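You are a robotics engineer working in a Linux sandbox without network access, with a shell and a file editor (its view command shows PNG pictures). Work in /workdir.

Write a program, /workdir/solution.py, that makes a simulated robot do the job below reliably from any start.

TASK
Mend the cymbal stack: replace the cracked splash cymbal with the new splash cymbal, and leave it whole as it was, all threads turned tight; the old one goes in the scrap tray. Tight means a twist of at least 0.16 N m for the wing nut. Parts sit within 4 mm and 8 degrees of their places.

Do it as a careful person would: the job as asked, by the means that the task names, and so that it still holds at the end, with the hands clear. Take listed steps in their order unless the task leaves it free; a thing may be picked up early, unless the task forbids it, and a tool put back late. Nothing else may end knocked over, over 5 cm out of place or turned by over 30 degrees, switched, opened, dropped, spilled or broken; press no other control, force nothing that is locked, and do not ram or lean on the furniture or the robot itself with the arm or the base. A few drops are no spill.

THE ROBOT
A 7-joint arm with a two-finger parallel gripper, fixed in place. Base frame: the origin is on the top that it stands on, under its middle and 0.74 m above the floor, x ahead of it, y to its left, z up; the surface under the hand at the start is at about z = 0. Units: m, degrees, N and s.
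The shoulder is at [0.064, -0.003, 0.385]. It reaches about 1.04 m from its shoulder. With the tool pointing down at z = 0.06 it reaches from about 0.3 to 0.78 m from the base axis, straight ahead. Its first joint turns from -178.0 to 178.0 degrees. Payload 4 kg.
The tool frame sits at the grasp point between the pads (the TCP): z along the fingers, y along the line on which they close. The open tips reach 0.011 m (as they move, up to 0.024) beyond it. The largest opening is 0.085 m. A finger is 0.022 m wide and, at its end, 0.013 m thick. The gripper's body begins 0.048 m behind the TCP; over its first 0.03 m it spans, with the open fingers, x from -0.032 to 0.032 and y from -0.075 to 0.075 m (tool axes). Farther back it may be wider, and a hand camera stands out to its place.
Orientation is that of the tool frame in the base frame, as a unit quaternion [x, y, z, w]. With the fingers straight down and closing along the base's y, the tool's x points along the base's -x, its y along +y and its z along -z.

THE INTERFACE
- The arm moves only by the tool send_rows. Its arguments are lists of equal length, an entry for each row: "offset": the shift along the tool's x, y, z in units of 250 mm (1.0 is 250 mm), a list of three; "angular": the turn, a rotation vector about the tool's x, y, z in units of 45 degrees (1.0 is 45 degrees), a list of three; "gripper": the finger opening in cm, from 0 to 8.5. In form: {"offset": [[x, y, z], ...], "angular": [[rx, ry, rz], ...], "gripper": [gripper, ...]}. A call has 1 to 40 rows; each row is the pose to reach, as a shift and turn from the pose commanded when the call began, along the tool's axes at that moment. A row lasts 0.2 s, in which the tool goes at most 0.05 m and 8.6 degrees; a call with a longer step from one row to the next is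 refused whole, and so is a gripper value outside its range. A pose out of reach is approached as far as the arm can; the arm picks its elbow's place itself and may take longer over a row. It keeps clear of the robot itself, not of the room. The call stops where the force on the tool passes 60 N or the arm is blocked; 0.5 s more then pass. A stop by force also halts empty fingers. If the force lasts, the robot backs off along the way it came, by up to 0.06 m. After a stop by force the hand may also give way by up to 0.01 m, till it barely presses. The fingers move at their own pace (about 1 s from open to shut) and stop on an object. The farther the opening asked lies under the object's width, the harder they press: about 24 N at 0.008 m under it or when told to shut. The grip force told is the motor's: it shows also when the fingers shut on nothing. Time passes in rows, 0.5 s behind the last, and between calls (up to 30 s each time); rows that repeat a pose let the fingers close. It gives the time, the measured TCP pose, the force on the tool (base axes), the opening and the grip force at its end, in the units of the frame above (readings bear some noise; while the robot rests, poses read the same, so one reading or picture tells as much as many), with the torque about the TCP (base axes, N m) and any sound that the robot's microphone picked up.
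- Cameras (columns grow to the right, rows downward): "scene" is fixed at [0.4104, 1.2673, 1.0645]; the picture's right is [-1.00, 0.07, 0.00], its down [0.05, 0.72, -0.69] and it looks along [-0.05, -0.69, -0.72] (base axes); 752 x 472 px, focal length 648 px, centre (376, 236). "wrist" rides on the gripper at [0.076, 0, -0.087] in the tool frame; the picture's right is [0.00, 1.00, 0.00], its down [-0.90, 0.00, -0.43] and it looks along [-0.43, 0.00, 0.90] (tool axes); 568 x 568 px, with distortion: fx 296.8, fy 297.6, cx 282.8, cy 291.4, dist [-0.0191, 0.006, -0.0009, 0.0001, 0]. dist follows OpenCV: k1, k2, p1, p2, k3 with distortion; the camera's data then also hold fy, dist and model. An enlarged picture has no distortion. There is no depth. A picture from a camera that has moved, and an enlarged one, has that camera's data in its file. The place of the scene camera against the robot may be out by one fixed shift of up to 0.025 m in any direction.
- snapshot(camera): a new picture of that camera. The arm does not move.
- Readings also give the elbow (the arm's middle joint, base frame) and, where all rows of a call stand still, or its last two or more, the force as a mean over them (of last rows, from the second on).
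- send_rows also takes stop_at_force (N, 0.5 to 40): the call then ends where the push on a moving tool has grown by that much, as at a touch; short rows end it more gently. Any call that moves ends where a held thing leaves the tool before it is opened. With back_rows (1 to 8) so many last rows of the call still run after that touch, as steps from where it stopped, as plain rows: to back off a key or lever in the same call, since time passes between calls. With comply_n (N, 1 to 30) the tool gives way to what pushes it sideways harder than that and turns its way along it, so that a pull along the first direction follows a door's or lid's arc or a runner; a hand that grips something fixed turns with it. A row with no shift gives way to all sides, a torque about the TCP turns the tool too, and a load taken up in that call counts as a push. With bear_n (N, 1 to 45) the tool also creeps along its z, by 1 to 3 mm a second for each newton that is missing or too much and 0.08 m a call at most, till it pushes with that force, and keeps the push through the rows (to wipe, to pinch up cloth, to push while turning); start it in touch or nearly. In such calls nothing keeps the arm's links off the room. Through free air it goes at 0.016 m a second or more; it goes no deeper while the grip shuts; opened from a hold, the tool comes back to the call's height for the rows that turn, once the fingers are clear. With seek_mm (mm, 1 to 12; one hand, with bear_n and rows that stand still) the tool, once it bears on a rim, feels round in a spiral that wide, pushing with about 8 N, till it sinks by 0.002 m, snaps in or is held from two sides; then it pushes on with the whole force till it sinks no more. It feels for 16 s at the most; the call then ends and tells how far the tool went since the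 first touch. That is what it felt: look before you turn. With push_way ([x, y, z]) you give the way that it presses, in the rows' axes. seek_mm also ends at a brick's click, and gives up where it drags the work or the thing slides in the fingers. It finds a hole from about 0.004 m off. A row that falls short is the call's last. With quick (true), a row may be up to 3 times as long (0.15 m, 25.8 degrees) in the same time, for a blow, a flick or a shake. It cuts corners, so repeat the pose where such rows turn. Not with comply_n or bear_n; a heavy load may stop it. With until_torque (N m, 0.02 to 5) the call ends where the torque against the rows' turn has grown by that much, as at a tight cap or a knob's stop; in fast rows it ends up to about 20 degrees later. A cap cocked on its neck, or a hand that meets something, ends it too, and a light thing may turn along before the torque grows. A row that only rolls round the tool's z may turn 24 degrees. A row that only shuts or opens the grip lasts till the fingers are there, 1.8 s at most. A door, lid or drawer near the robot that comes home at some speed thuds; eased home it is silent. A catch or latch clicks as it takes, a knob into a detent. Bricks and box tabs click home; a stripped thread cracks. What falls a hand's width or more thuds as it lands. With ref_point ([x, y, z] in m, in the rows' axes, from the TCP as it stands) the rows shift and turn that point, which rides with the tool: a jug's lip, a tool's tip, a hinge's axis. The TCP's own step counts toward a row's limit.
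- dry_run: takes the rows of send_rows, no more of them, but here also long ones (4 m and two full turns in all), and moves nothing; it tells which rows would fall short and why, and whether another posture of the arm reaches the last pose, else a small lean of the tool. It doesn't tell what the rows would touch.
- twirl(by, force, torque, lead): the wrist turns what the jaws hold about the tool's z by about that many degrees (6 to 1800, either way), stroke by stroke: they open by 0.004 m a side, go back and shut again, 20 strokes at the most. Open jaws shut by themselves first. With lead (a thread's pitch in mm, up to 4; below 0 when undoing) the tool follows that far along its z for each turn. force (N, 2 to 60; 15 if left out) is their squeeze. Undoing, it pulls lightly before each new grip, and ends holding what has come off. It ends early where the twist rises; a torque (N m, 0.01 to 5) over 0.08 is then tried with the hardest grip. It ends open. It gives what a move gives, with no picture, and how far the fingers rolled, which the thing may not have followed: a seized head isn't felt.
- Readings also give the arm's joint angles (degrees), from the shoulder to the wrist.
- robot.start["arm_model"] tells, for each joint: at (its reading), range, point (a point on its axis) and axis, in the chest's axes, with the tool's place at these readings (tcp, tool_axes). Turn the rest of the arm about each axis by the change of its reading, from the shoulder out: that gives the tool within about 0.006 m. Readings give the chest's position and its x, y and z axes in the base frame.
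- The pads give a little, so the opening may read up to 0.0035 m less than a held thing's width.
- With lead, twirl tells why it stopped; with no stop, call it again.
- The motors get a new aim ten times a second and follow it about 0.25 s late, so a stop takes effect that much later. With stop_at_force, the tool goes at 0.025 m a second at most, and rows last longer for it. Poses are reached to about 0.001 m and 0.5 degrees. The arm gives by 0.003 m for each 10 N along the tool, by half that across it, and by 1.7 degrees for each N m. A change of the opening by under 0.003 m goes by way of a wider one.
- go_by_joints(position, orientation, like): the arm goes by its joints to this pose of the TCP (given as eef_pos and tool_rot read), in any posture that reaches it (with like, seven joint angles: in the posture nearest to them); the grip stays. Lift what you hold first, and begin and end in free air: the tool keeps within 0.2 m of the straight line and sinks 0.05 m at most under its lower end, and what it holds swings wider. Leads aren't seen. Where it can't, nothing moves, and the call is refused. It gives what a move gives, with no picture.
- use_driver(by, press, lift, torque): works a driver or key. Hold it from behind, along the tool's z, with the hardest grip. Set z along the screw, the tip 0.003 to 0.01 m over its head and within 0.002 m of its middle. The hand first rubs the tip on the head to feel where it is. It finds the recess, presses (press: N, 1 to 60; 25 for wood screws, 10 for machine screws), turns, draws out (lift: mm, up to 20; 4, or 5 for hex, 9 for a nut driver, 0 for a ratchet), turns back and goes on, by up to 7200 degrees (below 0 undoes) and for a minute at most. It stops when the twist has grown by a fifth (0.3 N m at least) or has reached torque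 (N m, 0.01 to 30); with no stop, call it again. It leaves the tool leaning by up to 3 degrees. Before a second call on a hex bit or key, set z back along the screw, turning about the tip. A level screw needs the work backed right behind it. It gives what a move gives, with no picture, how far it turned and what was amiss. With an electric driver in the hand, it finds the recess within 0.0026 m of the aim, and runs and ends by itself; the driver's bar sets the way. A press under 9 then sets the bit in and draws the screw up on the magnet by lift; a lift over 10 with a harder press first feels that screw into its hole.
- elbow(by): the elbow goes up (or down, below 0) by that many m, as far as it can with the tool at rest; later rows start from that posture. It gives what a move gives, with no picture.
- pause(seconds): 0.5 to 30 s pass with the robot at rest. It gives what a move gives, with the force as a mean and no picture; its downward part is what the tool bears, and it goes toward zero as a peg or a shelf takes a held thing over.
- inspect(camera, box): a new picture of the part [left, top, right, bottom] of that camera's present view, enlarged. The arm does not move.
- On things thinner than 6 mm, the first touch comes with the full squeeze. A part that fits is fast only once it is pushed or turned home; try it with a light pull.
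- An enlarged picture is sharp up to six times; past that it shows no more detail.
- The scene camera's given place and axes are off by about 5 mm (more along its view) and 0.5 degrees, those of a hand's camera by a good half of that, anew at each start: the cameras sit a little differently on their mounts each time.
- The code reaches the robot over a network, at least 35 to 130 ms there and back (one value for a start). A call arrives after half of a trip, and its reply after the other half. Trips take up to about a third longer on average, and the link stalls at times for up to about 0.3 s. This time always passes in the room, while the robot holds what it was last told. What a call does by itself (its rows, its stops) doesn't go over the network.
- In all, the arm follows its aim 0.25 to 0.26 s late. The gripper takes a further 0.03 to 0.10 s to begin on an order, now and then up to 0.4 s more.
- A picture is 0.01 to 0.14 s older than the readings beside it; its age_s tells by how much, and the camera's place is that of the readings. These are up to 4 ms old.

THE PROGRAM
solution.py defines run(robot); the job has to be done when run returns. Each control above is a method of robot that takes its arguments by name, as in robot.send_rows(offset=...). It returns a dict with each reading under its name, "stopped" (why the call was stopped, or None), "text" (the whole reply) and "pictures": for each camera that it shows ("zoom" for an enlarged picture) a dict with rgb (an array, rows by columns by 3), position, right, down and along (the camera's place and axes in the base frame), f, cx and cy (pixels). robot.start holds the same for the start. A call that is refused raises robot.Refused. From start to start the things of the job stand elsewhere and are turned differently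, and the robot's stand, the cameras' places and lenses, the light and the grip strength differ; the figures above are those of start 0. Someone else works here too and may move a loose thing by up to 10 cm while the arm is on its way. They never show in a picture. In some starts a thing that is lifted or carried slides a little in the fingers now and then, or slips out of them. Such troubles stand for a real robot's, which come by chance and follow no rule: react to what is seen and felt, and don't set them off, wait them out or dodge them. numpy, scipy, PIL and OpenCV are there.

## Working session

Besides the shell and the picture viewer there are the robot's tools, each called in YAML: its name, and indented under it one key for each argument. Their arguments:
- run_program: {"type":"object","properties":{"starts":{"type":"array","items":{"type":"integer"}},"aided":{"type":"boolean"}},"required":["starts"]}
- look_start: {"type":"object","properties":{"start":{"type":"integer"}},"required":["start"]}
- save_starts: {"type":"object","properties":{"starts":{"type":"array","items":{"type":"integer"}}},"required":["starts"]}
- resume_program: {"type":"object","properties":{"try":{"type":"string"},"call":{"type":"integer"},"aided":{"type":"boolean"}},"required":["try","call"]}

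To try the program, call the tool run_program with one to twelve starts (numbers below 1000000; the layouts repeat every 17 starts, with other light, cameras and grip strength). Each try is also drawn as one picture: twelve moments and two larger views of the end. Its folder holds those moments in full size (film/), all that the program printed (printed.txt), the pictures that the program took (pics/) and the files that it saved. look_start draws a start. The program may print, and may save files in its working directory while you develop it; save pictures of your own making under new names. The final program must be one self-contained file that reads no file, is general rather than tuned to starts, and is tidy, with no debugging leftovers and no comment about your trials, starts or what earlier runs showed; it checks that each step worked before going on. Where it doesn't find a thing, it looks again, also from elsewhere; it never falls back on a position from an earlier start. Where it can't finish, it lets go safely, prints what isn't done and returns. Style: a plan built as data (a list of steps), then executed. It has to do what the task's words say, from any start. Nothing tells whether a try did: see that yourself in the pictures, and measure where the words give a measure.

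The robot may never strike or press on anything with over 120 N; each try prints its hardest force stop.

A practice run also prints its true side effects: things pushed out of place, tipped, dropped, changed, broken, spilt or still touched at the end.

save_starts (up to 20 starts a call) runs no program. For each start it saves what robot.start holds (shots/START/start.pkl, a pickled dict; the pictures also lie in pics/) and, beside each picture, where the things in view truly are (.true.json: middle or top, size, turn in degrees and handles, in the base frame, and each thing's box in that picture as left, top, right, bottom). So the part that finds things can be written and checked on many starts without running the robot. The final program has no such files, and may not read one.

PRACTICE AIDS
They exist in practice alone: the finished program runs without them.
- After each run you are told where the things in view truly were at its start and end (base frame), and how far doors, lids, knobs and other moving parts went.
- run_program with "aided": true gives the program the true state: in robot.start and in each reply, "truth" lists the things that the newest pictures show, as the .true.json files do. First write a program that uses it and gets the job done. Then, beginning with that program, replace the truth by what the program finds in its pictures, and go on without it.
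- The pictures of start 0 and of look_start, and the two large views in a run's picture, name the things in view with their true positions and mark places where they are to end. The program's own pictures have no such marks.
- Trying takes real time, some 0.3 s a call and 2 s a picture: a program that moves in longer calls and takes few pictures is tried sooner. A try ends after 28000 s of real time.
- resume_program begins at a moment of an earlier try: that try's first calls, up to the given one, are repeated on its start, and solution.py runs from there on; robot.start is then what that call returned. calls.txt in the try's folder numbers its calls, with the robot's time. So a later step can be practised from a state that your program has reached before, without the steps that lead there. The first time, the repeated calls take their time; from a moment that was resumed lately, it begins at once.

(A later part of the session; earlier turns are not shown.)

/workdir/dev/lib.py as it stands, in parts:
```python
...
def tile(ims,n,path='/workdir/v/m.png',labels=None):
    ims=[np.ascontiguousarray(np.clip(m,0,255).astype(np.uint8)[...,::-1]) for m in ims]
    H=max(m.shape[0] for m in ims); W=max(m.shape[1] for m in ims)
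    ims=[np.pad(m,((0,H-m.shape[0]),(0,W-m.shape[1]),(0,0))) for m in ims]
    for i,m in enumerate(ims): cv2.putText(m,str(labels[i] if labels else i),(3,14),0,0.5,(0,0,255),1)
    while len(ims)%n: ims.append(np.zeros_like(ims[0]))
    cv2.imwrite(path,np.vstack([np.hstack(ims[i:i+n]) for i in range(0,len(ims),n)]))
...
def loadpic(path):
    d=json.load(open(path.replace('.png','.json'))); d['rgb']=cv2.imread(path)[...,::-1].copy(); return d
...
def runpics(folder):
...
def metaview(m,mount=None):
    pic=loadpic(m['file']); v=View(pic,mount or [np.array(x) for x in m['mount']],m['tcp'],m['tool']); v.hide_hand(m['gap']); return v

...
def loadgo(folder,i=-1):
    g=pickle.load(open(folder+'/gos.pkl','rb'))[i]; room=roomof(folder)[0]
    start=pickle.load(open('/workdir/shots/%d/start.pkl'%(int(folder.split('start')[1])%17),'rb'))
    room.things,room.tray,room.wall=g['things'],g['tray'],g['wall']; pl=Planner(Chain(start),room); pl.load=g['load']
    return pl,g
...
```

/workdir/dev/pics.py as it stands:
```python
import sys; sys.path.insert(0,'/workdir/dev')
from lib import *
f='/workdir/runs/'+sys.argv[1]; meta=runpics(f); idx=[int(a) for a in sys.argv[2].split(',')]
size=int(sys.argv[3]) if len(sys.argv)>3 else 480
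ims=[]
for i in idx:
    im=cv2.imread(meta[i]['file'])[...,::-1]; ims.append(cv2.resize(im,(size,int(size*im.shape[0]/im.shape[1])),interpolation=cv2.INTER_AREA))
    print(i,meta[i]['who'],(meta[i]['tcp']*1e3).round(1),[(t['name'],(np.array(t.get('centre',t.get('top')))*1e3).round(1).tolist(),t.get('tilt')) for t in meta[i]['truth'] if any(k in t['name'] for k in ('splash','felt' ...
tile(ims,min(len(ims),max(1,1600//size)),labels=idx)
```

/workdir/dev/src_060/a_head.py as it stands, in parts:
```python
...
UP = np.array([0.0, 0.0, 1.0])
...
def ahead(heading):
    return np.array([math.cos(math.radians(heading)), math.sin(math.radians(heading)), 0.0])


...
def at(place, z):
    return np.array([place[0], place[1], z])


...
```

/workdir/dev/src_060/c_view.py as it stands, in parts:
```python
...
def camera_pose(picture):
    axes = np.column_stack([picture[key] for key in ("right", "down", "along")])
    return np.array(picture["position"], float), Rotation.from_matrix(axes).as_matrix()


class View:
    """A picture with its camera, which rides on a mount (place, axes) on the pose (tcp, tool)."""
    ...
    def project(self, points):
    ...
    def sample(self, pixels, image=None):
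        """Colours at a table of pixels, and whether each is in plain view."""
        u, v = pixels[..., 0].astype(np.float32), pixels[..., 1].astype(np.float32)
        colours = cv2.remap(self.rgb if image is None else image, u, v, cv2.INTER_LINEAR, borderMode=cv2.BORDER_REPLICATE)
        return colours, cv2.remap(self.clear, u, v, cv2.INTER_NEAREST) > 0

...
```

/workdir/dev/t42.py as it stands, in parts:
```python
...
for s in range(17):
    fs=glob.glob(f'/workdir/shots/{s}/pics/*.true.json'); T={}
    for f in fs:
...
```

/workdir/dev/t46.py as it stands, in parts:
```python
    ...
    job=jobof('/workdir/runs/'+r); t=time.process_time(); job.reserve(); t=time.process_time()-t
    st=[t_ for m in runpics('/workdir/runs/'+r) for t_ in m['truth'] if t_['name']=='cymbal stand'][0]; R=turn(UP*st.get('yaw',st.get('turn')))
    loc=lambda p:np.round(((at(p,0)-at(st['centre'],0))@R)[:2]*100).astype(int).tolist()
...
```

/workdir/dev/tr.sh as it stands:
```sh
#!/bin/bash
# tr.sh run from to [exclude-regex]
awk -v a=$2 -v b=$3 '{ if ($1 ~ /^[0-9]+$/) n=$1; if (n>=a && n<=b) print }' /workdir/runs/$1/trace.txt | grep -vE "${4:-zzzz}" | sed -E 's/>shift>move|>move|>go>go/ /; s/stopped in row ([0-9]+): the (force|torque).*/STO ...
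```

```bash
cd /workdir && W=200 dev/tr.sh 060_start112 178 191; grep -E "^(181|183|193|198|211|214) " runs/060_start112/trace.txt | sed -E 's/.*PIC/PIC/' | cut -c1-260; python3 dev/pics.py 060_start112 19,20,22,23,24,25 420
```

```text
178 398 attempt>stack>leave_rim [214.6,411.1,97.6] h148 F[-0.4,0.0,0.3] T0.03 g21.8/0 
179 399 attempt>stack>leave_rim [219.6,407.6,143.8] h148 F[0.0,-0.3,0.2] T0.03 g21.8/0 
180 401 attempt>take_knob>locate>look_down [218.7,408.3,219.9] h148 F[-0.3,0.5,1.0] T-0.01 g21.8/0 q[29,73,-1,92,-63,99,76] dq0 
181 404 attempt>take_knob>locate>look_down [8.2,289.7,225.4] h88 F[0.4,0.8,-0.3] T-0.01 g21.8/0 q[52,58,-31,96,-11,82,81] dq1 
182 408 attempt>take_knob>locate>look_down [-113.9,398.3,253.4] h148 F[-0.2,-0.6,1.0] T-0.02 g21.8/0 q[76,42,-63,101,42,64,86] dq0 
 go cost 2.1 of 60 cpu 0.2
183 408 attempt>take_knob>locate>look_down>look [-113.9,398.3,253.4] h148 F[-0.2,-0.6,1.0] T-0.02 g21.8/0 PIC18
 spot r19 [-129.9,370.0,0.0] 0.88 0.0
184 412 attempt>take_knob [-130.4,370.3,99.5] h-150 F[0.0,-0.3,0.5] T-0.01 g21.8/0 q[85,57,-52,111,64,47,126] dq1 
 go cost 1.9 of 84 cpu 0.3
185 413 attempt>take_knob [-130.3,370.3,99.6] h-150 F[0.3,-0.2,0.2] T0.0 g51.8/0 
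186 413 attempt>take_knob>confirm>look [-130.3,370.3,99.6] h-150 F[0.3,-0.2,0.2] T0.0 g51.8/0 PIC19
187 415 attempt>take_knob [-128.7,369.8,53.7] h-150 F[-0.5,-0.4,-0.3] T-0.01 g51.8/0 
188 418 attempt>take_knob [-129.6,370.8,25.1] h-150 F[1.0,0.1,-0.1] T0.01 g51.8/0 
189 419 attempt>take_knob>shut_on>grip [-129.5,370.8,25.2] h-150 F[0.1,-0.1,0.1] T0.01 g30.2/0 
190 420 attempt>take_knob>shut_on>grip [-129.5,370.8,25.2] h-150 F[-0.2,0.1,0.0] T0.0 g62.0/0 
191 422 attempt>take_knob>shut_on [-129.7,370.7,76.4] h-150 F[1.0,-0.6,-0.2] T0.02 g62.0/0 
 TROUBLE ('the fingers missed the middle felt',)
181 404 attempt>take_knob>locate>look_down>go>go [8.2, 289.7, 225.4] h88 F[0.4, 0.8, -0.3] T-0.01 g21.8/0 q[52, 58, -31, 96, -11, 82, 81] dq1 
PIC18 felt[121, 469, 101]/0 new[120, 470, 101]/0 felt[-130, 370, 6]/0 chime[225, 294, 10]/0 felt[224, 294, 8]/0 nut[-53, 445, 12]/0 cracked[34, 246, 13]/0 
PIC20 felt[121, 469, 101]/0 new[120, 470, 101]/0 felt[-182, 317, 6]/0 chime[225, 294, 10]/0 felt[224, 294, 8]/0 nut[-53, 445, 12]/0 cracked[34, 246, 13]/0 
PIC22 felt[121, 469, 101]/0 new[120, 470, 101]/0 felt[-182, 317, 6]/0 chime[225, 294, 10]/0 felt[224, 294, 8]/0 nut[-53, 445, 12]/0 cracked[34, 246, 13]/0 
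PIC23 felt[121, 469, 101]/0 new[120, 470, 101]/0 felt[-171, 324, 6]/0 chime[225, 294, 10]/0 felt[224, 294, 8]/0 nut[-53, 445, 12]/0 cracked[34, 246, 13]/0 
PIC24 felt[121, 469, 101]/0 new[120, 470, 101]/0 felt[-171, 324, 6]/0 chime[225, 294, 10]/0 felt[224, 294, 8]/0 nut[-53, 445, 12]/0 cracked[34, 246, 13]/0 
19 attempt>take_knob>confirm>look [-130.3  370.3   99.6] [('cymbal felt', [121.0, 469.0, 101.0], 0), ('new splash cymbal', [120.0, 470.0, 101.0], 0), ('cymbal felt', [-130.0, 370.0, 6.0], 0), ('cup chime', [225.0, 294.0, 10.0], 0), ('cymbal felt', [224.0, 294.0, 8.0], 0), ('wing nut', [-53.0, 445.0, 12.0], 0), ('cracked splash cymbal', [34.0, 246.0, 13.0], 0)]
20 attempt>take_knob>locate>look_down>look [-114.7  398.5  253.9] [('cymbal felt', [121.0, 469.0, 101.0], 0), ('new splash cymbal', [120.0, 470.0, 101.0], 0), ('cymbal felt', [-182.0, 317.0, 6.0], 0), ('cup chime', [225.0, 294.0, 10.0], 0), ('cymbal felt', [224.0, 294.0, 8.0], 0), ('wing nut', [-53.0, 445.0, 12.0], 0), ('cracked splash cymbal', [34.0, 246.0, 13.0], 0)]
22 attempt>take_knob>confirm>look [-164.2  327.9   72.6] [('cymbal felt', [121.0, 469.0, 101.0], 0), ('new splash cymbal', [120.0, 470.0, 101.0], 0), ('cymbal felt', [-182.0, 317.0, 6.0], 0), ('cup chime', [225.0, 294.0, 10.0], 0), ('cymbal felt', [224.0, 294.0, 8.0], 0), ('wing nut', [-53.0, 445.0, 12.0], 0), ('cracked splash cymbal', [34.0, 246.0, 13.0], 0)]
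23 attempt>take_knob>locate>look_down>look [-150.2  356.1  253.3] [('cymbal felt', [121.0, 469.0, 101.0], 0), ('new splash cymbal', [120.0, 470.0, 101.0], 0), ('cymbal felt', [-171.0, 324.0, 6.0], 0), ('cup chime', [225.0, 294.0, 10.0], 0), ('cymbal felt', [224.0, 294.0, 8.0], 0), ('wing nut', [-53.0, 445.0, 12.0], 0), ('cracked splash cymbal', [34.0, 246.0, 13.0], 0)]
24 attempt>take_knob>locate>look_down>look [-156.6  352.9  253.5] [('cymbal felt', [121.0, 469.0, 101.0], 0), ('new splash cymbal', [120.0, 470.0, 101.0], 0), ('cymbal felt', [-171.0, 324.0, 6.0], 0), ('cup chime', [225.0, 294.0, 10.0], 0), ('cymbal felt', [224.0, 294.0, 8.0], 0), ('wing nut', [-53.0, 445.0, 12.0], 0), ('cracked splash cymbal', [34.0, 246.0, 13.0], 0)]
25 attempt>take_knob>confirm>look [-143.1  340.5   68.1] [('cymbal felt', [121.0, 469.0, 101.0], 0), ('new splash cymbal', [120.0, 470.0, 101.0], 0), ('cymbal felt', [-171.0, 324.0, 6.0], 0), ('cup chime', [225.0, 294.0, 10.0], 0), ('cymbal felt', [224.0, 294.0, 8.0], 0), ('wing nut', [-53.0, 445.0, 12.0], 0), ('cracked splash cymbal', [34.0, 246.0, 13.0], 0)]
```

View /workdir/v/m.png

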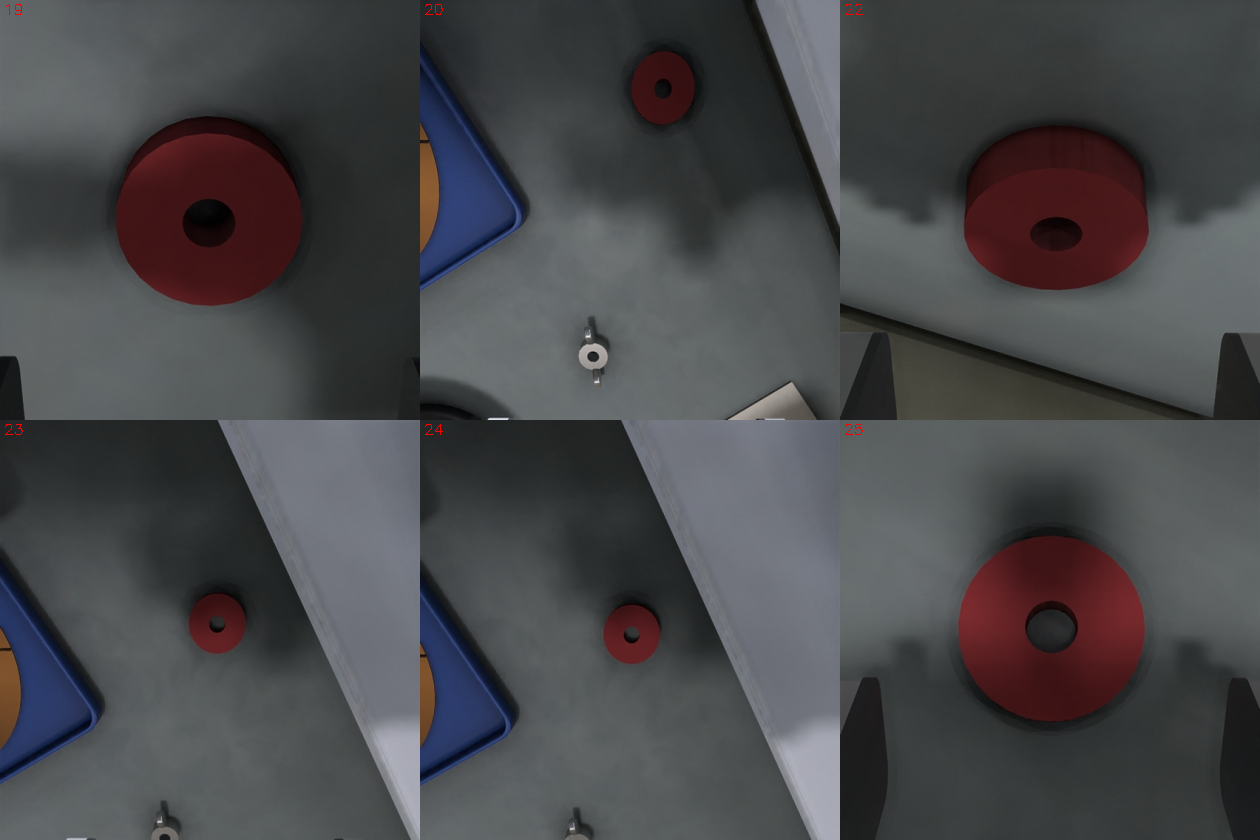

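```bash
cd /workdir && cat dev/lib.py | head -80; ls runs/060_start112/pics | head -80 | tr '\n' ' '; cat src/c_view.py
```

```text
import glob,pickle,sys,os,time
src=''.join(open(f).read() for f in sorted(glob.glob('/workdir/src/[a-y]_*.py')))
exec(compile(src,'sol','exec'))
np.set_printoptions(precision=2,suppress=True,linewidth=200)
def logs():
    for s in range(17):
        d=pickle.load(open(glob.glob(f'/workdir/runs/01[78]_start{s}/log.pkl')[0],'rb')); T={}
        for e in d['log']:
            for t in e['truth']: T.setdefault(t['name'],t)
        yield s,d,T
CAMERA_PLACE=np.array([0.076,0,-0.087]); CAMERA_AXES=np.array([[0.0, -0.9029, -0.4299], [1.0, 0.0, 0.0], [0.0, -0.4299, 0.9029]])
NOM=(CAMERA_PLACE,Rotation.from_matrix(CAMERA_AXES).as_matrix())
def mkview(e,mount=NOM):
    v=View(e['pic'],mount,e['tcp'],e['tool']); v.hide_hand(e['gap']); return v
def tile(ims,n,path='/workdir/v/m.png',labels=None):
    ims=[np.ascontiguousarray(np.clip(m,0,255).astype(np.uint8)[...,::-1]) for m in ims]
    H=max(m.shape[0] for m in ims); W=max(m.shape[1] for m in ims)
    ims=[np.pad(m,((0,H-m.shape[0]),(0,W-m.shape[1]),(0,0))) for m in ims]
    for i,m in enumerate(ims): cv2.putText(m,str(labels[i] if labels else i),(3,14),0,0.5,(0,0,255),1)
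    while len(ims)%n: ims.append(np.zeros_like(ims[0]))
    cv2.imwrite(path,np.vstack([np.hstack(ims[i:i+n]) for i in range(0,len(ims),n)]))
def dots(im,px,col=(0,255,0)):
    for p in np.round(px).astype(int).reshape(-1,2):
        if 0<=p[0]<im.shape[1] and 0<=p[1]<im.shape[0]: im[max(p[1]-1,0):p[1]+1,max(p[0]-1,0):p[0]+1]=col
import json
def loadpic(path):
    d=json.load(open(path.replace('.png','.json'))); d['rgb']=cv2.imread(path)[...,::-1].copy(); return d
def fileview(path,gap,mount=NOM):
    pic=loadpic(path); p,A=camera_pose(pic); tool=A@NOM[1].T
    v=View(pic,mount,p-tool@NOM[0],tool); v.hide_hand(gap); return v
def runpics(folder):
    meta=json.load(open(folder+'/meta.json')); calls=open(folder+'/calls.txt').read()
    files=sorted(f for f in glob.glob(folder+'/pics/*.png') if not os.path.basename(f).startswith('000'))
    files.sort(key=lambda f:int(os.path.basename(f).split('_')[0]))
    assert len(files)==len(meta),(len(files),len(meta))
    for m,f in zip(meta,files):
        m['file']=f; m['tcp']=np.array(m['tcp']); m['tool']=Rotation.from_quat(m['rot']).as_matrix()
        m['T']={}
        for t in m['truth']: m['T'].setdefault(t['name'],[]).append(t)
    return meta
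def metaview(m,mount=None):
    pic=loadpic(m['file']); v=View(pic,mount or [np.array(x) for x in m['mount']],m['tcp'],m['tool']); v.hide_hand(m['gap']); return v

def roomof(folder):
    M=runpics(folder); vs=[metaview(m) for m in M if m['who'].endswith('survey>look_down>look')]
    rod=np.array([m['rod'] for m in M if m['rod']][0])
    for view in vs: view.hide(np.vstack([circle(at(rod, z), SPLASH_RADIUS + 0.006, count=24) for z in (0.085, 0.115)]))
    room=Room(); maps=map_table(vs,rod); room.chart(*maps)
    return room,vs,maps,rod
def loadgo(folder,i=-1):
    g=pickle.load(open(folder+'/gos.pkl','rb'))[i]; room=roomof(folder)[0]
    start=pickle.load(open('/workdir/shots/%d/start.pkl'%(int(folder.split('start')[1])%17),'rb'))
    room.things,room.tray,room.wall=g['things'],g['tray'],g['wall']; pl=Planner(Chain(start),room); pl.load=g['load']
    return pl,g
class Fake:
    def __init__(s,st): s.start=st
def jobof(folder):
    room,vs,maps,rod=roomof(folder); M=runpics(folder)
    job=Job(Fake(pickle.load(open('/workdir/shots/%d/start.pkl'%(int(folder.split('start')[1])%17),'rb'))))
    job.room.chart(*maps); job.rod=rod; job.note_stack(); job.note_tray(spot_tray(vs,rod))
    job.note(NEW,at([t for m in M for t in m['truth'] if t['name']=='new splash cymbal'][0]['centre'],HOLDER_SEAT))
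    q,_=job.planner.chain.postures(np.array([at(rod,0.3)]),np.array([facing(heading_of(rod))]),np.array([0])); job.arm.joints=q[0]
    return job
000_scene.json 000_scene.png 000_wrist.json 000_wrist.png 001_scene.json 001_scene.png 005_wrist.json 005_wrist.png 008_wrist.json 008_wrist.png 012_zoom.json 012_zoom.png 014_zoom.json 014_zoom.png 017_zoom.json 017_zoom.png 019_zoom.json 019_zoom.png 022_wrist.json 022_wrist.png 023_zoom.json 023_zoom.png 130_zoom.json 130_zoom.png 147_zoom.json 147_zoom.png 167_zoom.json 167_zoom.png 179_wrist.json 179_wrist.png 185_wrist.json 185_wrist.png 188_zoom.json 188_zoom.png 193_zoom.json 193_zoom.png 202_wrist.json 202_wrist.png 203_zoom.json 203_zoom.png 217_zoom.json 217_zoom.png 220_zoom.json 220_zoom.png 227_zoom.json 227_zoom.png 228_zoom.json 228_zoom.png 233_zoom.json 233_zoom.png 247_zoom.json 247_zoom.png 250_zoom.json 250_zoom.png 253_zoom.json 253_zoom.png 265_zoom.json 265_zoom.png 269_zoom.json 269_zoom.png 286_zoom.json 286_zoom.png 289_zoom.json 289_zoom.png 306_zoom.json 306_zoom.png 309_zoom.json 309_zoom.png 321_zoom.json 321_zoom.png 324_zoom.json 324_zoom.png 340_zoom.json 340_zoom.png 343_zoom.json 343_zoom.png # ----------------------------------------------------------------------------------------------
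# Pictures

def camera_pose(picture):
    axes = np.column_stack([picture[key] for key in ("right", "down", "along")])
    return np.array(picture["position"], float), Rotation.from_matrix(axes).as_matrix()


class View:
    """A picture with its camera, which rides on a mount (place, axes) on the pose (tcp, tool)."""

    def __init__(self, picture, mount, tcp=np.zeros(3), tool=np.eye(3)):
        self.rgb = np.asarray(picture["rgb"], np.float32)
        self.focal = np.array([picture["f"], picture.get("fy", picture["f"])], float)
        self.centre = np.array([picture["cx"], picture["cy"]], float)
        self.warp = np.array(picture.get("dist", np.zeros(5)), float)
        self.clear = np.pad(np.ones(np.subtract(self.rgb.shape[:2], 4), np.uint8), 2)
        self.tcp, self.tool = tcp, tool
        self.remount(mount)

    def remount(self, mount):
        self.place, self.axes = self.tcp + self.tool @ mount[0], self.tool @ mount[1]

    def project(self, points):
        local = (points - self.place) @ self.axes
        x, y = (np.clip(local[..., i] / np.maximum(local[..., 2], 1e-3), -2, 2) for i in (0, 1))
        k1, k2, p1, p2, k3 = self.warp
        r2 = x * x + y * y
        radial = 1 + r2 * (k1 + r2 * (k2 + r2 * k3))
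        bent = [x * radial + 2 * p1 * x * y + p2 * (r2 + 2 * x * x), y * radial + p1 * (r2 + 2 * y * y) + 2 * p2 * x * y]
        return np.stack(bent, axis=-1) * self.focal + self.centre

    def scale(self, points):
        """Pixels per metre at the points."""
        return self.focal[0] / np.maximum((points - self.place) @ self.axes[:, 2], 0.01)

    def hide(self, points):
        """Leaves out what a convex body covers."""
        cv2.fillConvexPoly(self.clear, cv2.convexHull(np.round(self.project(points)).astype(np.int32)), 0)

    def hide_drum(self, centre, radius, foot, top):
        self.hide(np.vstack([circle(at(centre, z), radius, count=24) for z in (foot, top)]))

    def reds(self):
        """The same view with nothing in it but how red things are, so that glints make no edges."""
        view = copy.copy(self)
        view.rgb = np.dstack([np.maximum(self.rgb[..., 0] - self.rgb[..., 1:].max(axis=2), 0)] * 3)
        return view

    def hull(self, points, count):
        """The outline of the convex body round the points, as seen from here."""
        order = cv2.convexHull(self.project(points).astype(np.float32), returnPoints=False)[:, 0]
        corners = points[np.r_[order, order[0]]]
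        along = np.r_[0, np.cumsum(np.linalg.norm(np.diff(corners, axis=0), axis=1))]
        return np.column_stack([np.interp(np.linspace(0, along[-1], count, endpoint=False), along, line) for line in corners.T])

    def hide_hand(self, gap, margin=0.0015):
        """Leaves out the palm, and the pad, heel and link of each finger."""
        half, tip = gap / 2, TIP_REACH - 0.013 * (gap / 0.085) ** 3
        bodies = [[(0.036, 0.0, 0.1, -0.064), (0.036, 0.0, 0.1, -0.08)],
                  [(0.011, half, half + 0.008, tip), (0.011, half, half + 0.014, tip - 0.04)],
                  [(0.0135, half, half + 0.04, tip - 0.034), (0.0135, half + 0.03 + 0.3 * half, 0.1, -0.07)],
                  [(0.0195, half, half + 0.02, tip - 0.04), (0.0195, 0.004 + 0.25 * half, 0.035 + half, -0.075)]]
        for side, body in itertools.product((1, -1), bodies):
            corners = [(sign * (x + margin), side * y, z + margin) for x, inner, outer, z in body
                       for sign in (1, -1) for y in (inner - margin, outer + margin)]
            self.hide(self.tcp + np.array(corners) @ self.tool.T)

    def sample(self, pixels, image=None):
        """Colours at a table of pixels, and whether each is in plain view."""
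        u, v = pixels[..., 0].astype(np.float32), pixels[..., 1].astype(np.float32)
        colours = cv2.remap(self.rgb if image is None else image, u, v, cv2.INTER_LINEAR, borderMode=cv2.BORDER_REPLICATE)
        return colours, cv2.remap(self.clear, u, v, cv2.INTER_NEAREST) > 0

    def overhead(self, cells, z):
        """The picture as seen from straight above, true to scale at that height."""
        return self.sample(self.project(np.dstack([cells, np.full(cells.shape[:2], z)])))

    def edges(self, outline, reach):
        """The strongest edge across each point of a closed outline, within reach: pixel, normal and strength."""
        pixels, scale = self.project(outline), self.scale(outline)
        along = np.roll(pixels, -1, axis=0) - np.roll(pixels, 1, axis=0)
        along /= np.linalg.norm(along, axis=1)[:, None] + 1e-9
        normals = along[:, ::-1] * [1, -1]
        normals *= np.sign(((pixels - pixels.mean(0)) * normals).sum())
        span = max(reach * np.median(scale), 2.0)
        steps = np.arange(-span - 2, span + 2.1, 0.5)
        probes = pixels[:, None] + steps[:, None] * normals[:, None]
        strips = [self.sample(probes + k * along[:, None]) for k in (-1.5, 0, 1.5)]
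        colours = ndimage.gaussian_filter1d(np.mean([strip[0] for strip in strips], axis=0), 1.6, axis=1, order=1)
        slope = 2 * np.linalg.norm(colours, axis=2) * strips[1][1]
        peaks = (slope[:, 1:-1] >= slope[:, :-2]) & (slope[:, 1:-1] > slope[:, 2:]) & (np.abs(steps[1:-1]) <= span)
        rating = np.sqrt(slope[:, 1:-1]) * peaks * (1 - 0.4 * (steps[1:-1] / (span + 2)) ** 2)
        rows, best = np.arange(len(pixels)), rating.argmax(axis=1) + 1
        before, peak, after = (slope[rows, best + k] for k in (-1, 0, 1))
        offset = steps[best] + 0.25 * (after - before) / np.maximum(2 * peak - before - after, 1e-6) * (rating.max(axis=1) > 0)
        strength = peak * (rating.max(axis=1) > 0) * (before * after > 0)
        return pixels + offset[:, None] * normals, normals, strength, strips[1][1][:, len(steps) // 2]


def grid(centre, half, cell):
    steps = np.arange(-half, half + cell / 2, cell)
    return np.dstack(np.meshgrid(centre[0] + steps, centre[1] + steps))


def circle(centre, radius, axes=np.eye(3), count=120):
    angles = np.linspace(0, 2 * np.pi, count, endpoint=False)
    return centre + radius * np.column_stack([np.cos(angles), np.sin(angles)]) @ axes[:, :2].T


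def tint(colours):
    """Hue in degrees (red is 0), saturation and brightness."""
    hsv = cv2.cvtColor(np.ascontiguousarray(colours, np.float32) / 255, cv2.COLOR_RGB2HSV)
    return (hsv[..., 0] + 90) % 360 - 90, hsv[..., 1], hsv[..., 2]


def painted(colours, paint):
    """Where the colours are those of a paint: a range of hue, and a least saturation."""
    hue, saturation, brightness = tint(colours)
    return (hue > paint[0]) & (hue < paint[1]) & (saturation > paint[2]) & (brightness > 0.1)


def grain(colours, clear):
    """The direction across the edge in each cell, as a doubled angle; its size is near 1 on a plain edge."""
    down, right = np.gradient(cv2.GaussianBlur(np.sqrt(colours), (0, 0), 0.8), axis=(0, 1))
    slope = right + 1j * down
    return (slope ** 2).sum(2) / ((np.abs(slope) ** 2).sum(2) + 0.25 ** 2) * clear


def offsets(reach, cell):
    return grid((0, 0), (math.ceil(reach / cell) + 1) * cell, cell) @ [1, 1j]


def band(distance, low, high, cell):
    return np.clip(np.minimum(distance - low, high - distance) / cell + 0.5, 0, 1)


def ring_pattern(radius, cell):
    spots = offsets(radius + cell, cell)
    return band(np.abs(spots), radius - cell, radius + cell, cell) * np.exp(2j * np.angle(spots))


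def wing_pattern(heading, cell):
    way = np.exp(1j * math.radians(heading))
    spots = offsets(WING_RADIUS, cell) / way
    return (-way ** 2 * band(np.abs(spots.real), HUB_RADIUS + 0.002, WING_RADIUS - 0.001, cell)
            * band(np.abs(spots.imag), WING_THICKNESS / 2 - cell, WING_THICKNESS / 2 + cell, cell))


def match(field, pattern):
    """For each cell, how well the pattern round it agrees with the field (1 is fully)."""
    kernel = np.conj(pattern[::-1, ::-1]) / np.abs(pattern).sum()
    return signal.fftconvolve(field.astype(np.complex64), kernel.astype(np.complex64), "same").real


def fit_outlines(outlines, guess, spread, reaches, noise=0.0003):
    """Fits outlines to the edges in their pictures.

    outlines(values) lists (view, points, swell); guess and spread tell what is known of the values beforehand.
    Gives the values, their uncertainty, and for each outline the share of it that lies on an edge.
    """
    values = np.array(guess, float)
    for reach in reaches:
        found = [view.edges(points, reach) for view, points, _ in outlines(values)]

        def gaps(trial):
            return [((view.project(points) - pixels) * normals).sum(1) / view.scale(points) + swell
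                    for (view, points, swell), (pixels, normals, _, _) in zip(outlines(trial), found)]

        weights = np.concatenate([np.clip((strength - 1.5) / 6, 0, 1) for _, _, strength, _ in found])
        width = max(reach / 4, noise)
        for _ in range(4):
            miss = np.concatenate(gaps(values))
            jac = np.column_stack([np.concatenate(gaps(values + 0.01 * step)) - miss for step in np.diag(spread)]) / 0.01
            trust = weights / (1 + (miss / width) ** 2) ** 2 / (3 * width) ** 2
            information = jac.T @ (jac * trust[:, None]) + np.eye(len(values))
            values = values - spread * np.linalg.solve(information, jac.T @ (trust * miss) + (values - guess) / spread)
    shares = [((np.abs(gap) < 2 * noise) & (strength > 3) & seen).sum() / max(seen.sum(), 0.3 * len(seen))
              for gap, (_, _, strength, seen) in zip(gaps(values), found)]
    return values, spread * np.sqrt(np.diag(np.linalg.inv(information))), shares
```

```bash
cd /workdir && cat src/d_find.py; ls shots | tr '\n' ' '
```

```text
# ----------------------------------------------------------------------------------------------
# Finding things

RED, GOLD, BRONZE, BLUE = (-25, 14, 0.28), (28, 62, 0.5), (15, 45, 0.3), (205, 245, 0.35)


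@dataclass
class Sighting:
    place: np.ndarray
    score: float
    heading: float = 0.0
    tilt: float = 0.0


def likeliest(sightings):
    return max(sightings, key=lambda sighting: sighting.score)


def covered(view, cells, paint, patch, cell):
    """For each cell, a weight that is 1 where enough of a ring (inner, outer, height) round it shows the paint."""
    inner, outer, z = patch
    colours, clear = view.overhead(cells, z)
    share = match(painted(colours, paint) & clear, band(np.abs(offsets(outer, cell)), inner, outer, cell))
    return np.clip(0.3 + share / 0.4, 0, 1)


class Look:
    """How a thing looks from above; scores tells for each cell how likely it stands there, and how it would be turned."""
    tilt = 0.0

    def spot(self, view, near, half, base=0.0, free=None):
        """The best place for the thing within a square, at that height, and where free(cells) allows."""
        cells = grid(near, half + self.reach + 3 * self.cell, self.cell)
        score, heading = self.scores(view, cells, base)
        score[np.abs(cells - near[:2]).max(axis=2) > half] = 0
        if free:
            score[~free(cells)] = 0
        peak = np.unravel_index(score.argmax(), score.shape)
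        return Sighting(at(cells[peak], base), float(score[peak]), float(heading[peak]), self.tilt)


@dataclass(frozen=True)
class Round(Look):
    """A round thing: its edges (radius, height), and a ring (inner, outer, height) of its paint."""
    rims: tuple
    cell: float
    paint: tuple = None
    patch: tuple = None

    @property
    def reach(self):
        return max(max(self.rims)[0], WING_RADIUS)

    def scores(self, view, cells, base):
        score = np.mean([match(grain(*view.overhead(cells, base + z)), ring_pattern(radius, self.cell))
                         for radius, z in self.rims], axis=0)
        if self.paint:
            score *= covered(view, cells, self.paint, np.add(self.patch, (0, 0, base)), self.cell)
        return score, np.zeros_like(score)

    def refine(self, view, place):
        """The place to a fraction of a millimetre."""
        def outlines(values):
            return [(view, circle(at(values, place[2] + z), radius), values[2]) for radius, z in self.rims]
        values = fit_outlines(outlines, [*place[:2], 0], np.array([0.003, 0.003, 0.0003]), (0.002, 0.0012, 0.0008))[0]
        return at(values, place[2])


class Winged(Round):
    """A round thing with two wings."""

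    def scores(self, view, cells, base):
        field = grain(*view.overhead(cells, base + NUT_HEIGHT - 0.002))
        headings = np.arange(0, 180, 6)
        wings = np.array([match(field, wing_pattern(heading, self.cell)) for heading in headings])
        return 0.6 * super().scores(view, cells, base)[0] + 0.4 * wings.max(axis=0), headings[wings.argmax(axis=0)]


@dataclass(frozen=True)
class Tumbled(Look):
    """The wing nut at rest, tipped about its wings and rolled about its bore; its middle, between the wing tips, is so high."""
    height: float
    tilt: float = 0.0
    roll: float = 0.0
    cell, reach = 0.0008, 0.03
    drum, middle, wings = (HUB_RADIUS, HUB_HEIGHT, NUT_BORE), WING[2, 1], (1, -1)

    def pattern(self, heading, sight):
        """Its edges as they are seen along a line of sight."""
        radius, height, bore = self.drum
        axes = turn(heading * UP) @ turn([self.tilt, 0, 0]) @ turn(self.roll * UP)
        far, near = sorted((0 * UP, height * UP), key=lambda end: -sight @ axes @ end)
        bodies = [(80, np.array([(side * x, y * WING_THICKNESS, z) for x, z in WING for y in (-0.5, 0.5)])) for side in self.wings]
        bodies += [(160, np.vstack([circle(far, radius), circle(near, radius)])), (240, circle(near, radius)), (160, circle(near, bore))]
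        sketch = np.zeros((*offsets(self.reach, self.cell).shape, 1), np.uint8)
        for shade, body in bodies:
            points = (body - self.middle * UP) @ axes.T
            corners = (points - points[:, 2:] * sight / sight[2])[:, :2] / self.cell + len(sketch) // 2
            cv2.fillConvexPoly(sketch, cv2.convexHull(np.round(16 * corners).astype(np.int32)), shade, cv2.LINE_AA, 4)
        return grain(np.dstack([(sketch / 160) ** 2] * 3), True)

    def scores(self, view, cells, base):
        field = grain(*view.overhead(cells, base + self.height))
        sight = at(cells.mean(axis=(0, 1)), base) - view.place
        headings = np.arange(0, 360, 6)
        scores = np.array([match(field, self.pattern(heading, sight)) for heading in headings])
        return scores.max(axis=0), headings[scores.argmax(axis=0)]


class TumbledFelt(Tumbled):
    """A felt that is tipped so far."""
    cell, reach = 0.0012, 0.026
    drum, middle, wings = (FELT_RADIUS, FELT_HEIGHT, FELT_BORE), FELT_HEIGHT / 2, ()

    def scores(self, view, cells, base):
        score, heading = super().scores(view, cells, base)
        return score * covered(view, cells, RED, (0.0, 0.012, base + self.height), self.cell), heading


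SPLASH_RIM = 2 * SHEET - SPLASH_HEIGHT
NEW_LOOK = Round(((SPLASH_RADIUS, SPLASH_RIM),), 0.002, GOLD, (0.025, 0.07, -0.01))
OLD_LOOK = Round(((SPLASH_RADIUS, SPLASH_RIM),), 0.002, BRONZE, (0.025, 0.07, -0.01))
FELT_LOOK = Round(((FELT_RADIUS, FELT_HEIGHT), (FELT_BORE, FELT_HEIGHT)), 0.001, RED, (0.007, 0.017, FELT_HEIGHT))
SEATED_FELT_LOOK = dataclasses.replace(FELT_LOOK, rims=FELT_LOOK.rims[:1])
CHIME_LOOK = Round(((CHIME_RADIUS, CHIME_HEIGHT),), 0.001)
NUT_LOOK = Winged(((HUB_RADIUS, HUB_HEIGHT), (NUT_BORE, HUB_HEIGHT)), 0.0007)
NUT_RESTS = (Tumbled(WING[2, 1]), Tumbled(0.005, 140), *(Tumbled(HUB_RADIUS, 90, roll) for roll in (-20, 0, 20)))
FELT_RESTS = (FELT_LOOK, *(TumbledFelt(0.016, tilt) for tilt in (45, 60, 72, 82, 90)))
STACK_LOOK = Round(((CHIME_RADIUS, CHIME_SEAT + CHIME_HEIGHT), (SPLASH_RADIUS, SPLASH_SEAT + SPLASH_RIM)), 0.002,
                   RED, (0.011, 0.02, NUT_SEAT))


def calibrate(views, mount, place):
    """The hand camera's mount and the axis of the stack, from pictures of the stack taken all round it."""
    def shifted(values):
        return mount[0] + values[:3], turn(values[3:6]) @ mount[1]

    def outlines(values):
        for view in views:
            view.remount(shifted(values))
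        return [(view, circle(at(values[6 + 3 * i:], z), radius), values[8 + 3 * i])
                for view in views for i, (radius, z) in enumerate(STACK_LOOK.rims)]

    seen = np.concatenate([STACK_LOOK.spot(view, place, 0.024).place[:2] for view in views])
    rough = np.linalg.lstsq(np.vstack([np.c_[np.eye(2), -view.tool[:2, :2]] for view in views]), seen, rcond=None)[0]
    guess = np.r_[rough[2:], np.zeros(4), rough[:2], 0, rough[:2], 0]
    spread = np.r_[[0.0035] * 3, [0.35] * 3, [0.005, 0.005, 0.0002] * 2]
    values, _, shares = fit_outlines(outlines, guess, spread, (0.005, 0.003, 0.002, 0.001, 0.0006), 0.00015)
    return shifted(values), at((values[6:8] + values[9:11]) / 2, 0.0), np.mean(shares)


def disc(radius):
    return cv2.getStructuringElement(cv2.MORPH_ELLIPSE, (2 * radius + 1,) * 2)


def reshaped(mask, operation, radius):
    return cv2.morphologyEx(mask.astype(np.uint8), operation, disc(radius)) > 0


def regions(mask, least):
    labels, count = ndimage.label(mask)
    return [labels == i + 1 for i in np.flatnonzero(np.bincount(labels.ravel(), minlength=count + 1)[1:] >= least)]


def map_table(views, stack):
    """Cells round the stack, and for each: bare table, open floor, or covered by the printed chart that stands there."""
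    cells = grid(stack, 0.75, Room.CELL)
    around = np.abs(np.linalg.norm(cells - stack[:2], axis=2) - 0.14) < 0.04
    table, floor, chart = np.zeros((3, *around.shape), bool)
    for view in views:
        colours, clear = view.overhead(cells, 0.0)
        tone = np.log(cv2.GaussianBlur(colours, (0, 0), 0.7) + 6)
        shades = np.dstack([tone[..., :2] - tone[..., 1:], tone[..., 1]])
        sample = shades[around & clear][::5]
        if len(sample) < 100:
            continue
        alike = np.linalg.norm(sample[:, None, :2] - sample[:, :2], axis=2) < 0.04
        shades -= np.median(sample[alike[alike.sum(1).argmax()]], axis=0)
        warmth, slope = shades[..., :2].sum(2), np.hypot(*np.gradient(shades[..., 2]))
        plain = clear & (np.linalg.norm(shades[..., :2], axis=2) < 0.1) & (slope < 0.07)
        for region in regions(reshaped(plain, cv2.MORPH_OPEN, 1), 100):
            if (region & around).sum() > 40:
                table |= region
        floor |= reshaped(clear & (warmth > 0.4), cv2.MORPH_OPEN, 2)
        pale = clear & (warmth > 0.1) & (warmth < 0.42) & (shades[..., 2] > -0.15)
        for region in regions(reshaped(pale, cv2.MORPH_OPEN, 1), 200):
            board = ndimage.binary_fill_holes(reshaped(region, cv2.MORPH_CLOSE, 3))
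            inside = reshaped(board, cv2.MORPH_ERODE, 3)
            if inside.sum() > 300 and (slope[inside] > 0.1).mean() > 0.1:
                chart |= board
    chart = ndimage.binary_propagation(chart & reshaped(table, cv2.MORPH_DILATE, 6), mask=chart)
    chart = reshaped(chart, cv2.MORPH_CLOSE, 14) & ~reshaped(table, cv2.MORPH_OPEN, 6)
    return cells, table & ~chart, floor, chart


def spot_tray(views, near, half=0.6):
    """The middle and heading of the tray, and the share of it that is seen blue."""
    cell = 0.003
    cells = grid(near, half, cell)
    blue, other = np.zeros((2, *cells.shape[:2]), bool)
    for view in views:
        colours, clear = view.overhead(cells, TRAY_RIM)
        paint = painted(colours, BLUE) & painted(view.overhead(cells, TRAY_FLOOR)[0], BLUE)
        blue |= clear & paint
        other |= clear & ~paint & ~behind_platform(view, np.dstack([cells, np.full(cells.shape[:2], TRAY_RIM)]))
    evidence = np.where(blue & ~other, 1, np.where(other & ~blue, -1, 0)).astype(np.float32)
    best = (0.0, np.array(near[:2]), 0.0)
    for heading in range(0, 90, 3):
        spots = offsets(1.45 * TRAY_HALF, cell) * np.exp(-1j * math.radians(heading))
        score = match(evidence, 1.0 * (np.maximum(np.abs(spots.real), np.abs(spots.imag)) < TRAY_HALF))
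        if score.max() > best[0]:
            best = (float(score.max()), cells[score > score.max() - 0.004].mean(0), heading)
    return Sighting(at(best[1], 0.0), best[0], best[2])


def behind_platform(view, points):
    """Where the robot's own platform is in the line of sight."""
    k = (PLATFORM[1, 2] - points[..., 2:]) / (view.place[2] - points[..., 2:])
    crossing = (points + k * (view.place - points))[..., :2]
    return ((crossing > PLATFORM[0, :2] - 0.015) & (crossing < PLATFORM[1, :2] + 0.015)).all(axis=-1)


0 1 10 11 12 13 14 15 16 2 3 4 5 6 7 8 9 
```

```bash
cd /workdir && cat > dev/t47.py <<'EOF'
from lib import *
ims=[cv2.resize(cv2.imread(f'/workdir/shots/{s}/pics/'+[f for f in os.listdir(f'/workdir/shots/{s}/pics') if f.endswith('scene.png')][0])[...,::-1],(376,236)) for s in range(17)]
tile(ims,4)
pl,g=loadgo('/workdir/runs/060_start112',-1); print(g['wall'])
EOF
cd dev && python3 t47.py
```

```text
(array([-1., -0.]), np.float64(0.23239999999999886))
```

View /workdir/v/m.png

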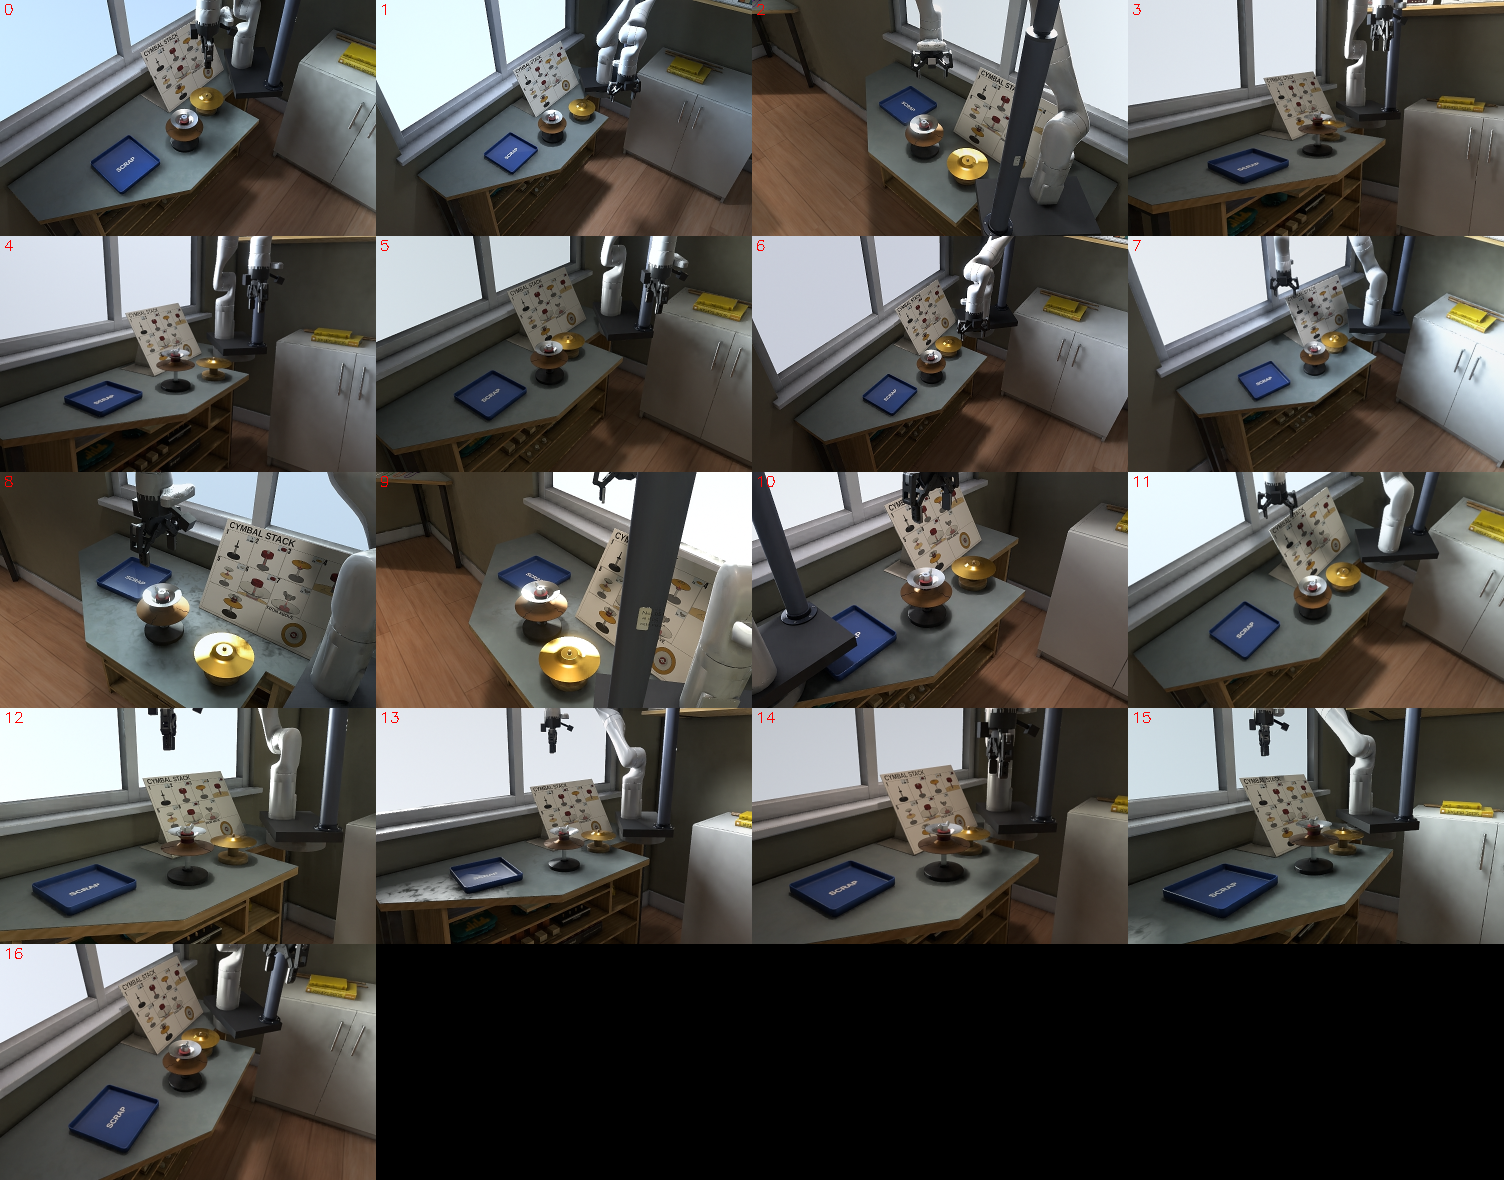

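```bash
cd /workdir && cat > dev/t48.py <<'EOF'
from lib import *
V=np.arange(0.25,0.45,0.002); Z=np.arange(-0.02,0.26,0.002); acc=np.zeros((len(Z),len(V)))
vs=[]
for s in range(17):
    f=glob.glob(f'/workdir/shots/{s}/pics/*scene.png')[0]
    T=json.load(open(f.replace('.png','.true.json')))
    T=T if isinstance(T,list) else T.get('things',T)
    st=[t for t in T if t['name']=='cymbal stand'][0]
    pic=loadpic(f); vs.append((View(pic,camera_pose(pic)),st))
for run in glob.glob('/workdir/runs/060_start*'):
    M=runpics(run); st=[t for m in M for t in m['truth'] if t['name']=='cymbal stand'][0]
    vs+=[(metaview(m),st) for m in M if m['who'].endswith('survey>look_down>look')]
for v,st in vs:
    u,w=ahead(st['yaw']),ahead(st['yaw']+90); c=at(st['centre'],0)
    g=cv2.GaussianBlur(np.log(v.rgb.mean(2)+10),(0,0),1); G=np.hypot(*np.gradient(g)).astype(np.float32)
    S=[]
    for uu in np.arange(-0.4,0.0,0.02):
        P=c+uu*u+V[None,:,None]*w+Z[:,None,None]*UP
        val,ok=v.sample(v.project(P),G); S.append(np.where(ok,val,np.nan))
    S=np.nan_to_num(np.nanmedian(np.array(S),axis=0)); acc+=np.clip(S/0.08,0,1)
im=cv2.resize(acc/acc.max()*255,None,fx=5,fy=5,interpolation=cv2.INTER_NEAREST)[::-1]
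cv2.imwrite('/workdir/v/m.png',im)
pk=(acc==ndimage.maximum_filter(acc,7))&(acc>0.55*acc.max())
for i,j in np.argwhere(pk): print('v %.3f z %.3f  %.2f'%(V[j],Z[i],acc[i,j]/acc.max()))
EOF
cd dev && python3 t48.py 2>&1 | grep -v Warn
```

```text
  S=np.nan_to_num(np.nanmedian(np.array(S),axis=0)); acc+=np.clip(S/0.08,0,1)
[ WARN:0@7.392] global loadsave.cpp:1063 imwrite_ Unsupported depth image for selected encoder is fallbacked to CV_8U.
v 0.364 z 0.014  0.96
v 0.448 z 0.016  0.57
v 0.354 z 0.028  1.00
v 0.344 z 0.040  0.94
v 0.442 z 0.050  0.59
v 0.322 z 0.052  0.90
v 0.430 z 0.062  0.60
v 0.306 z 0.072  0.85
v 0.408 z 0.082  0.60
v 0.292 z 0.090  0.78
v 0.342 z 0.124  0.58
v 0.434 z 0.132  0.74
v 0.442 z 0.140  0.65
v 0.344 z 0.144  0.79
v 0.252 z 0.148  0.72
v 0.414 z 0.148  0.73
v 0.314 z 0.152  0.66
v 0.414 z 0.162  0.73
v 0.304 z 0.164  0.67
v 0.320 z 0.166  0.72
v 0.390 z 0.168  0.79
v 0.404 z 0.170  0.75
v 0.446 z 0.178  0.55
v 0.306 z 0.180  0.70
v 0.374 z 0.180  0.79
v 0.276 z 0.192  0.81
v 0.358 z 0.194  0.79
v 0.284 z 0.204  0.74
v 0.344 z 0.204  0.72
v 0.256 z 0.208  0.70
v 0.446 z 0.210  0.62
v 0.270 z 0.216  0.73
v 0.438 z 0.216  0.63
v 0.324 z 0.220  0.69
v 0.424 z 0.224  0.66
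v 0.400 z 0.238  0.62
v 0.296 z 0.242  0.74
```

View /workdir/v/m.png

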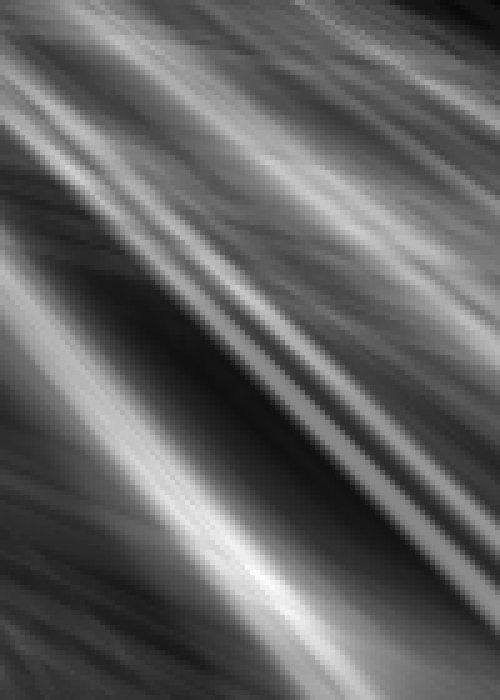

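```bash
cd /workdir && cat > dev/t48.py <<'EOF'
from lib import *
M=runpics('/workdir/runs/060_start112')
rows=[]
sel=[m for m in M if m['cam']!='scene' and ('look_down' in m['who'] or 'stack>look' in m['who'])]
V=np.arange(0.26,0.44,0.001); Z=np.arange(-0.02,0.26,0.001); c=np.array([0.12,0.47,0]); u,w=ahead(90),ahead(180)
acc=np.zeros((len(Z),len(V))); n=0*acc
for m in sel:
    v=metaview(m)
    g=cv2.GaussianBlur(np.log(v.rgb.mean(2)+10),(0,0),1); G=np.hypot(*np.gradient(g)).astype(np.float32)
    S=[]
    for uu in np.arange(-0.25,-0.05,0.01):
        P=c+uu*u+V[None,:,None]*w+Z[:,None,None]*UP
        val,ok=v.sample(v.project(P),G); S.append(np.where(ok,val,np.nan))
    S=np.nanmedian(np.array(S),axis=0); acc+=np.nan_to_num(np.clip(S/0.06,0,1)); n+=np.isfinite(S)
    print(m['n'],v.place*1000)
im=cv2.resize((acc/acc.max()*255).astype(np.uint8),None,fx=3,fy=3,interpolation=cv2.INTER_NEAREST)[::-1]
cv2.imwrite('/workdir/v/m.png',im)
pk=(acc==ndimage.maximum_filter(acc,15))&(acc>0.6*acc.max())
for i,j in np.argwhere(pk): print('v %.3f z %.3f  %.2f'%(V[j],Z[i],acc[i,j]/acc.max()))
EOF
cd dev && python3 t48.py 2>&1 | grep -v -i "Warn\|nanmed"
```

```text
4 [ 56.08 488.65 530.43]
6 [179.03 457.89 529.88]
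17 [108.43 490.5  359.83]
157 [120.8  746.14 419.94]
170 [293.74 446.31 180.77]
183 [-151.82  335.36  339.65]
193 [-149.84  334.47  340.52]
211 [-186.1   292.56  339.97]
214 [-190.94  288.37  340.07]
228 [-149.76  360.49  339.82]
247 [-150.51  384.87  339.97]
266 [-149.22  384.76  339.72]
280 [-150.04  384.4   339.67]
298 [-149.13  384.08  340.07]
v 0.377 z -0.020  0.80
v 0.367 z 0.014  0.81
v 0.356 z 0.032  0.81
v 0.345 z 0.085  0.73
v 0.333 z 0.114  0.89
v 0.331 z 0.134  1.00
v 0.330 z 0.137  1.00
v 0.330 z 0.138  1.00
v 0.330 z 0.139  1.00
v 0.330 z 0.140  1.00
v 0.321 z 0.166  0.82
v 0.307 z 0.216  0.75
v 0.304 z 0.226  0.75
v 0.295 z 0.255  0.81
```

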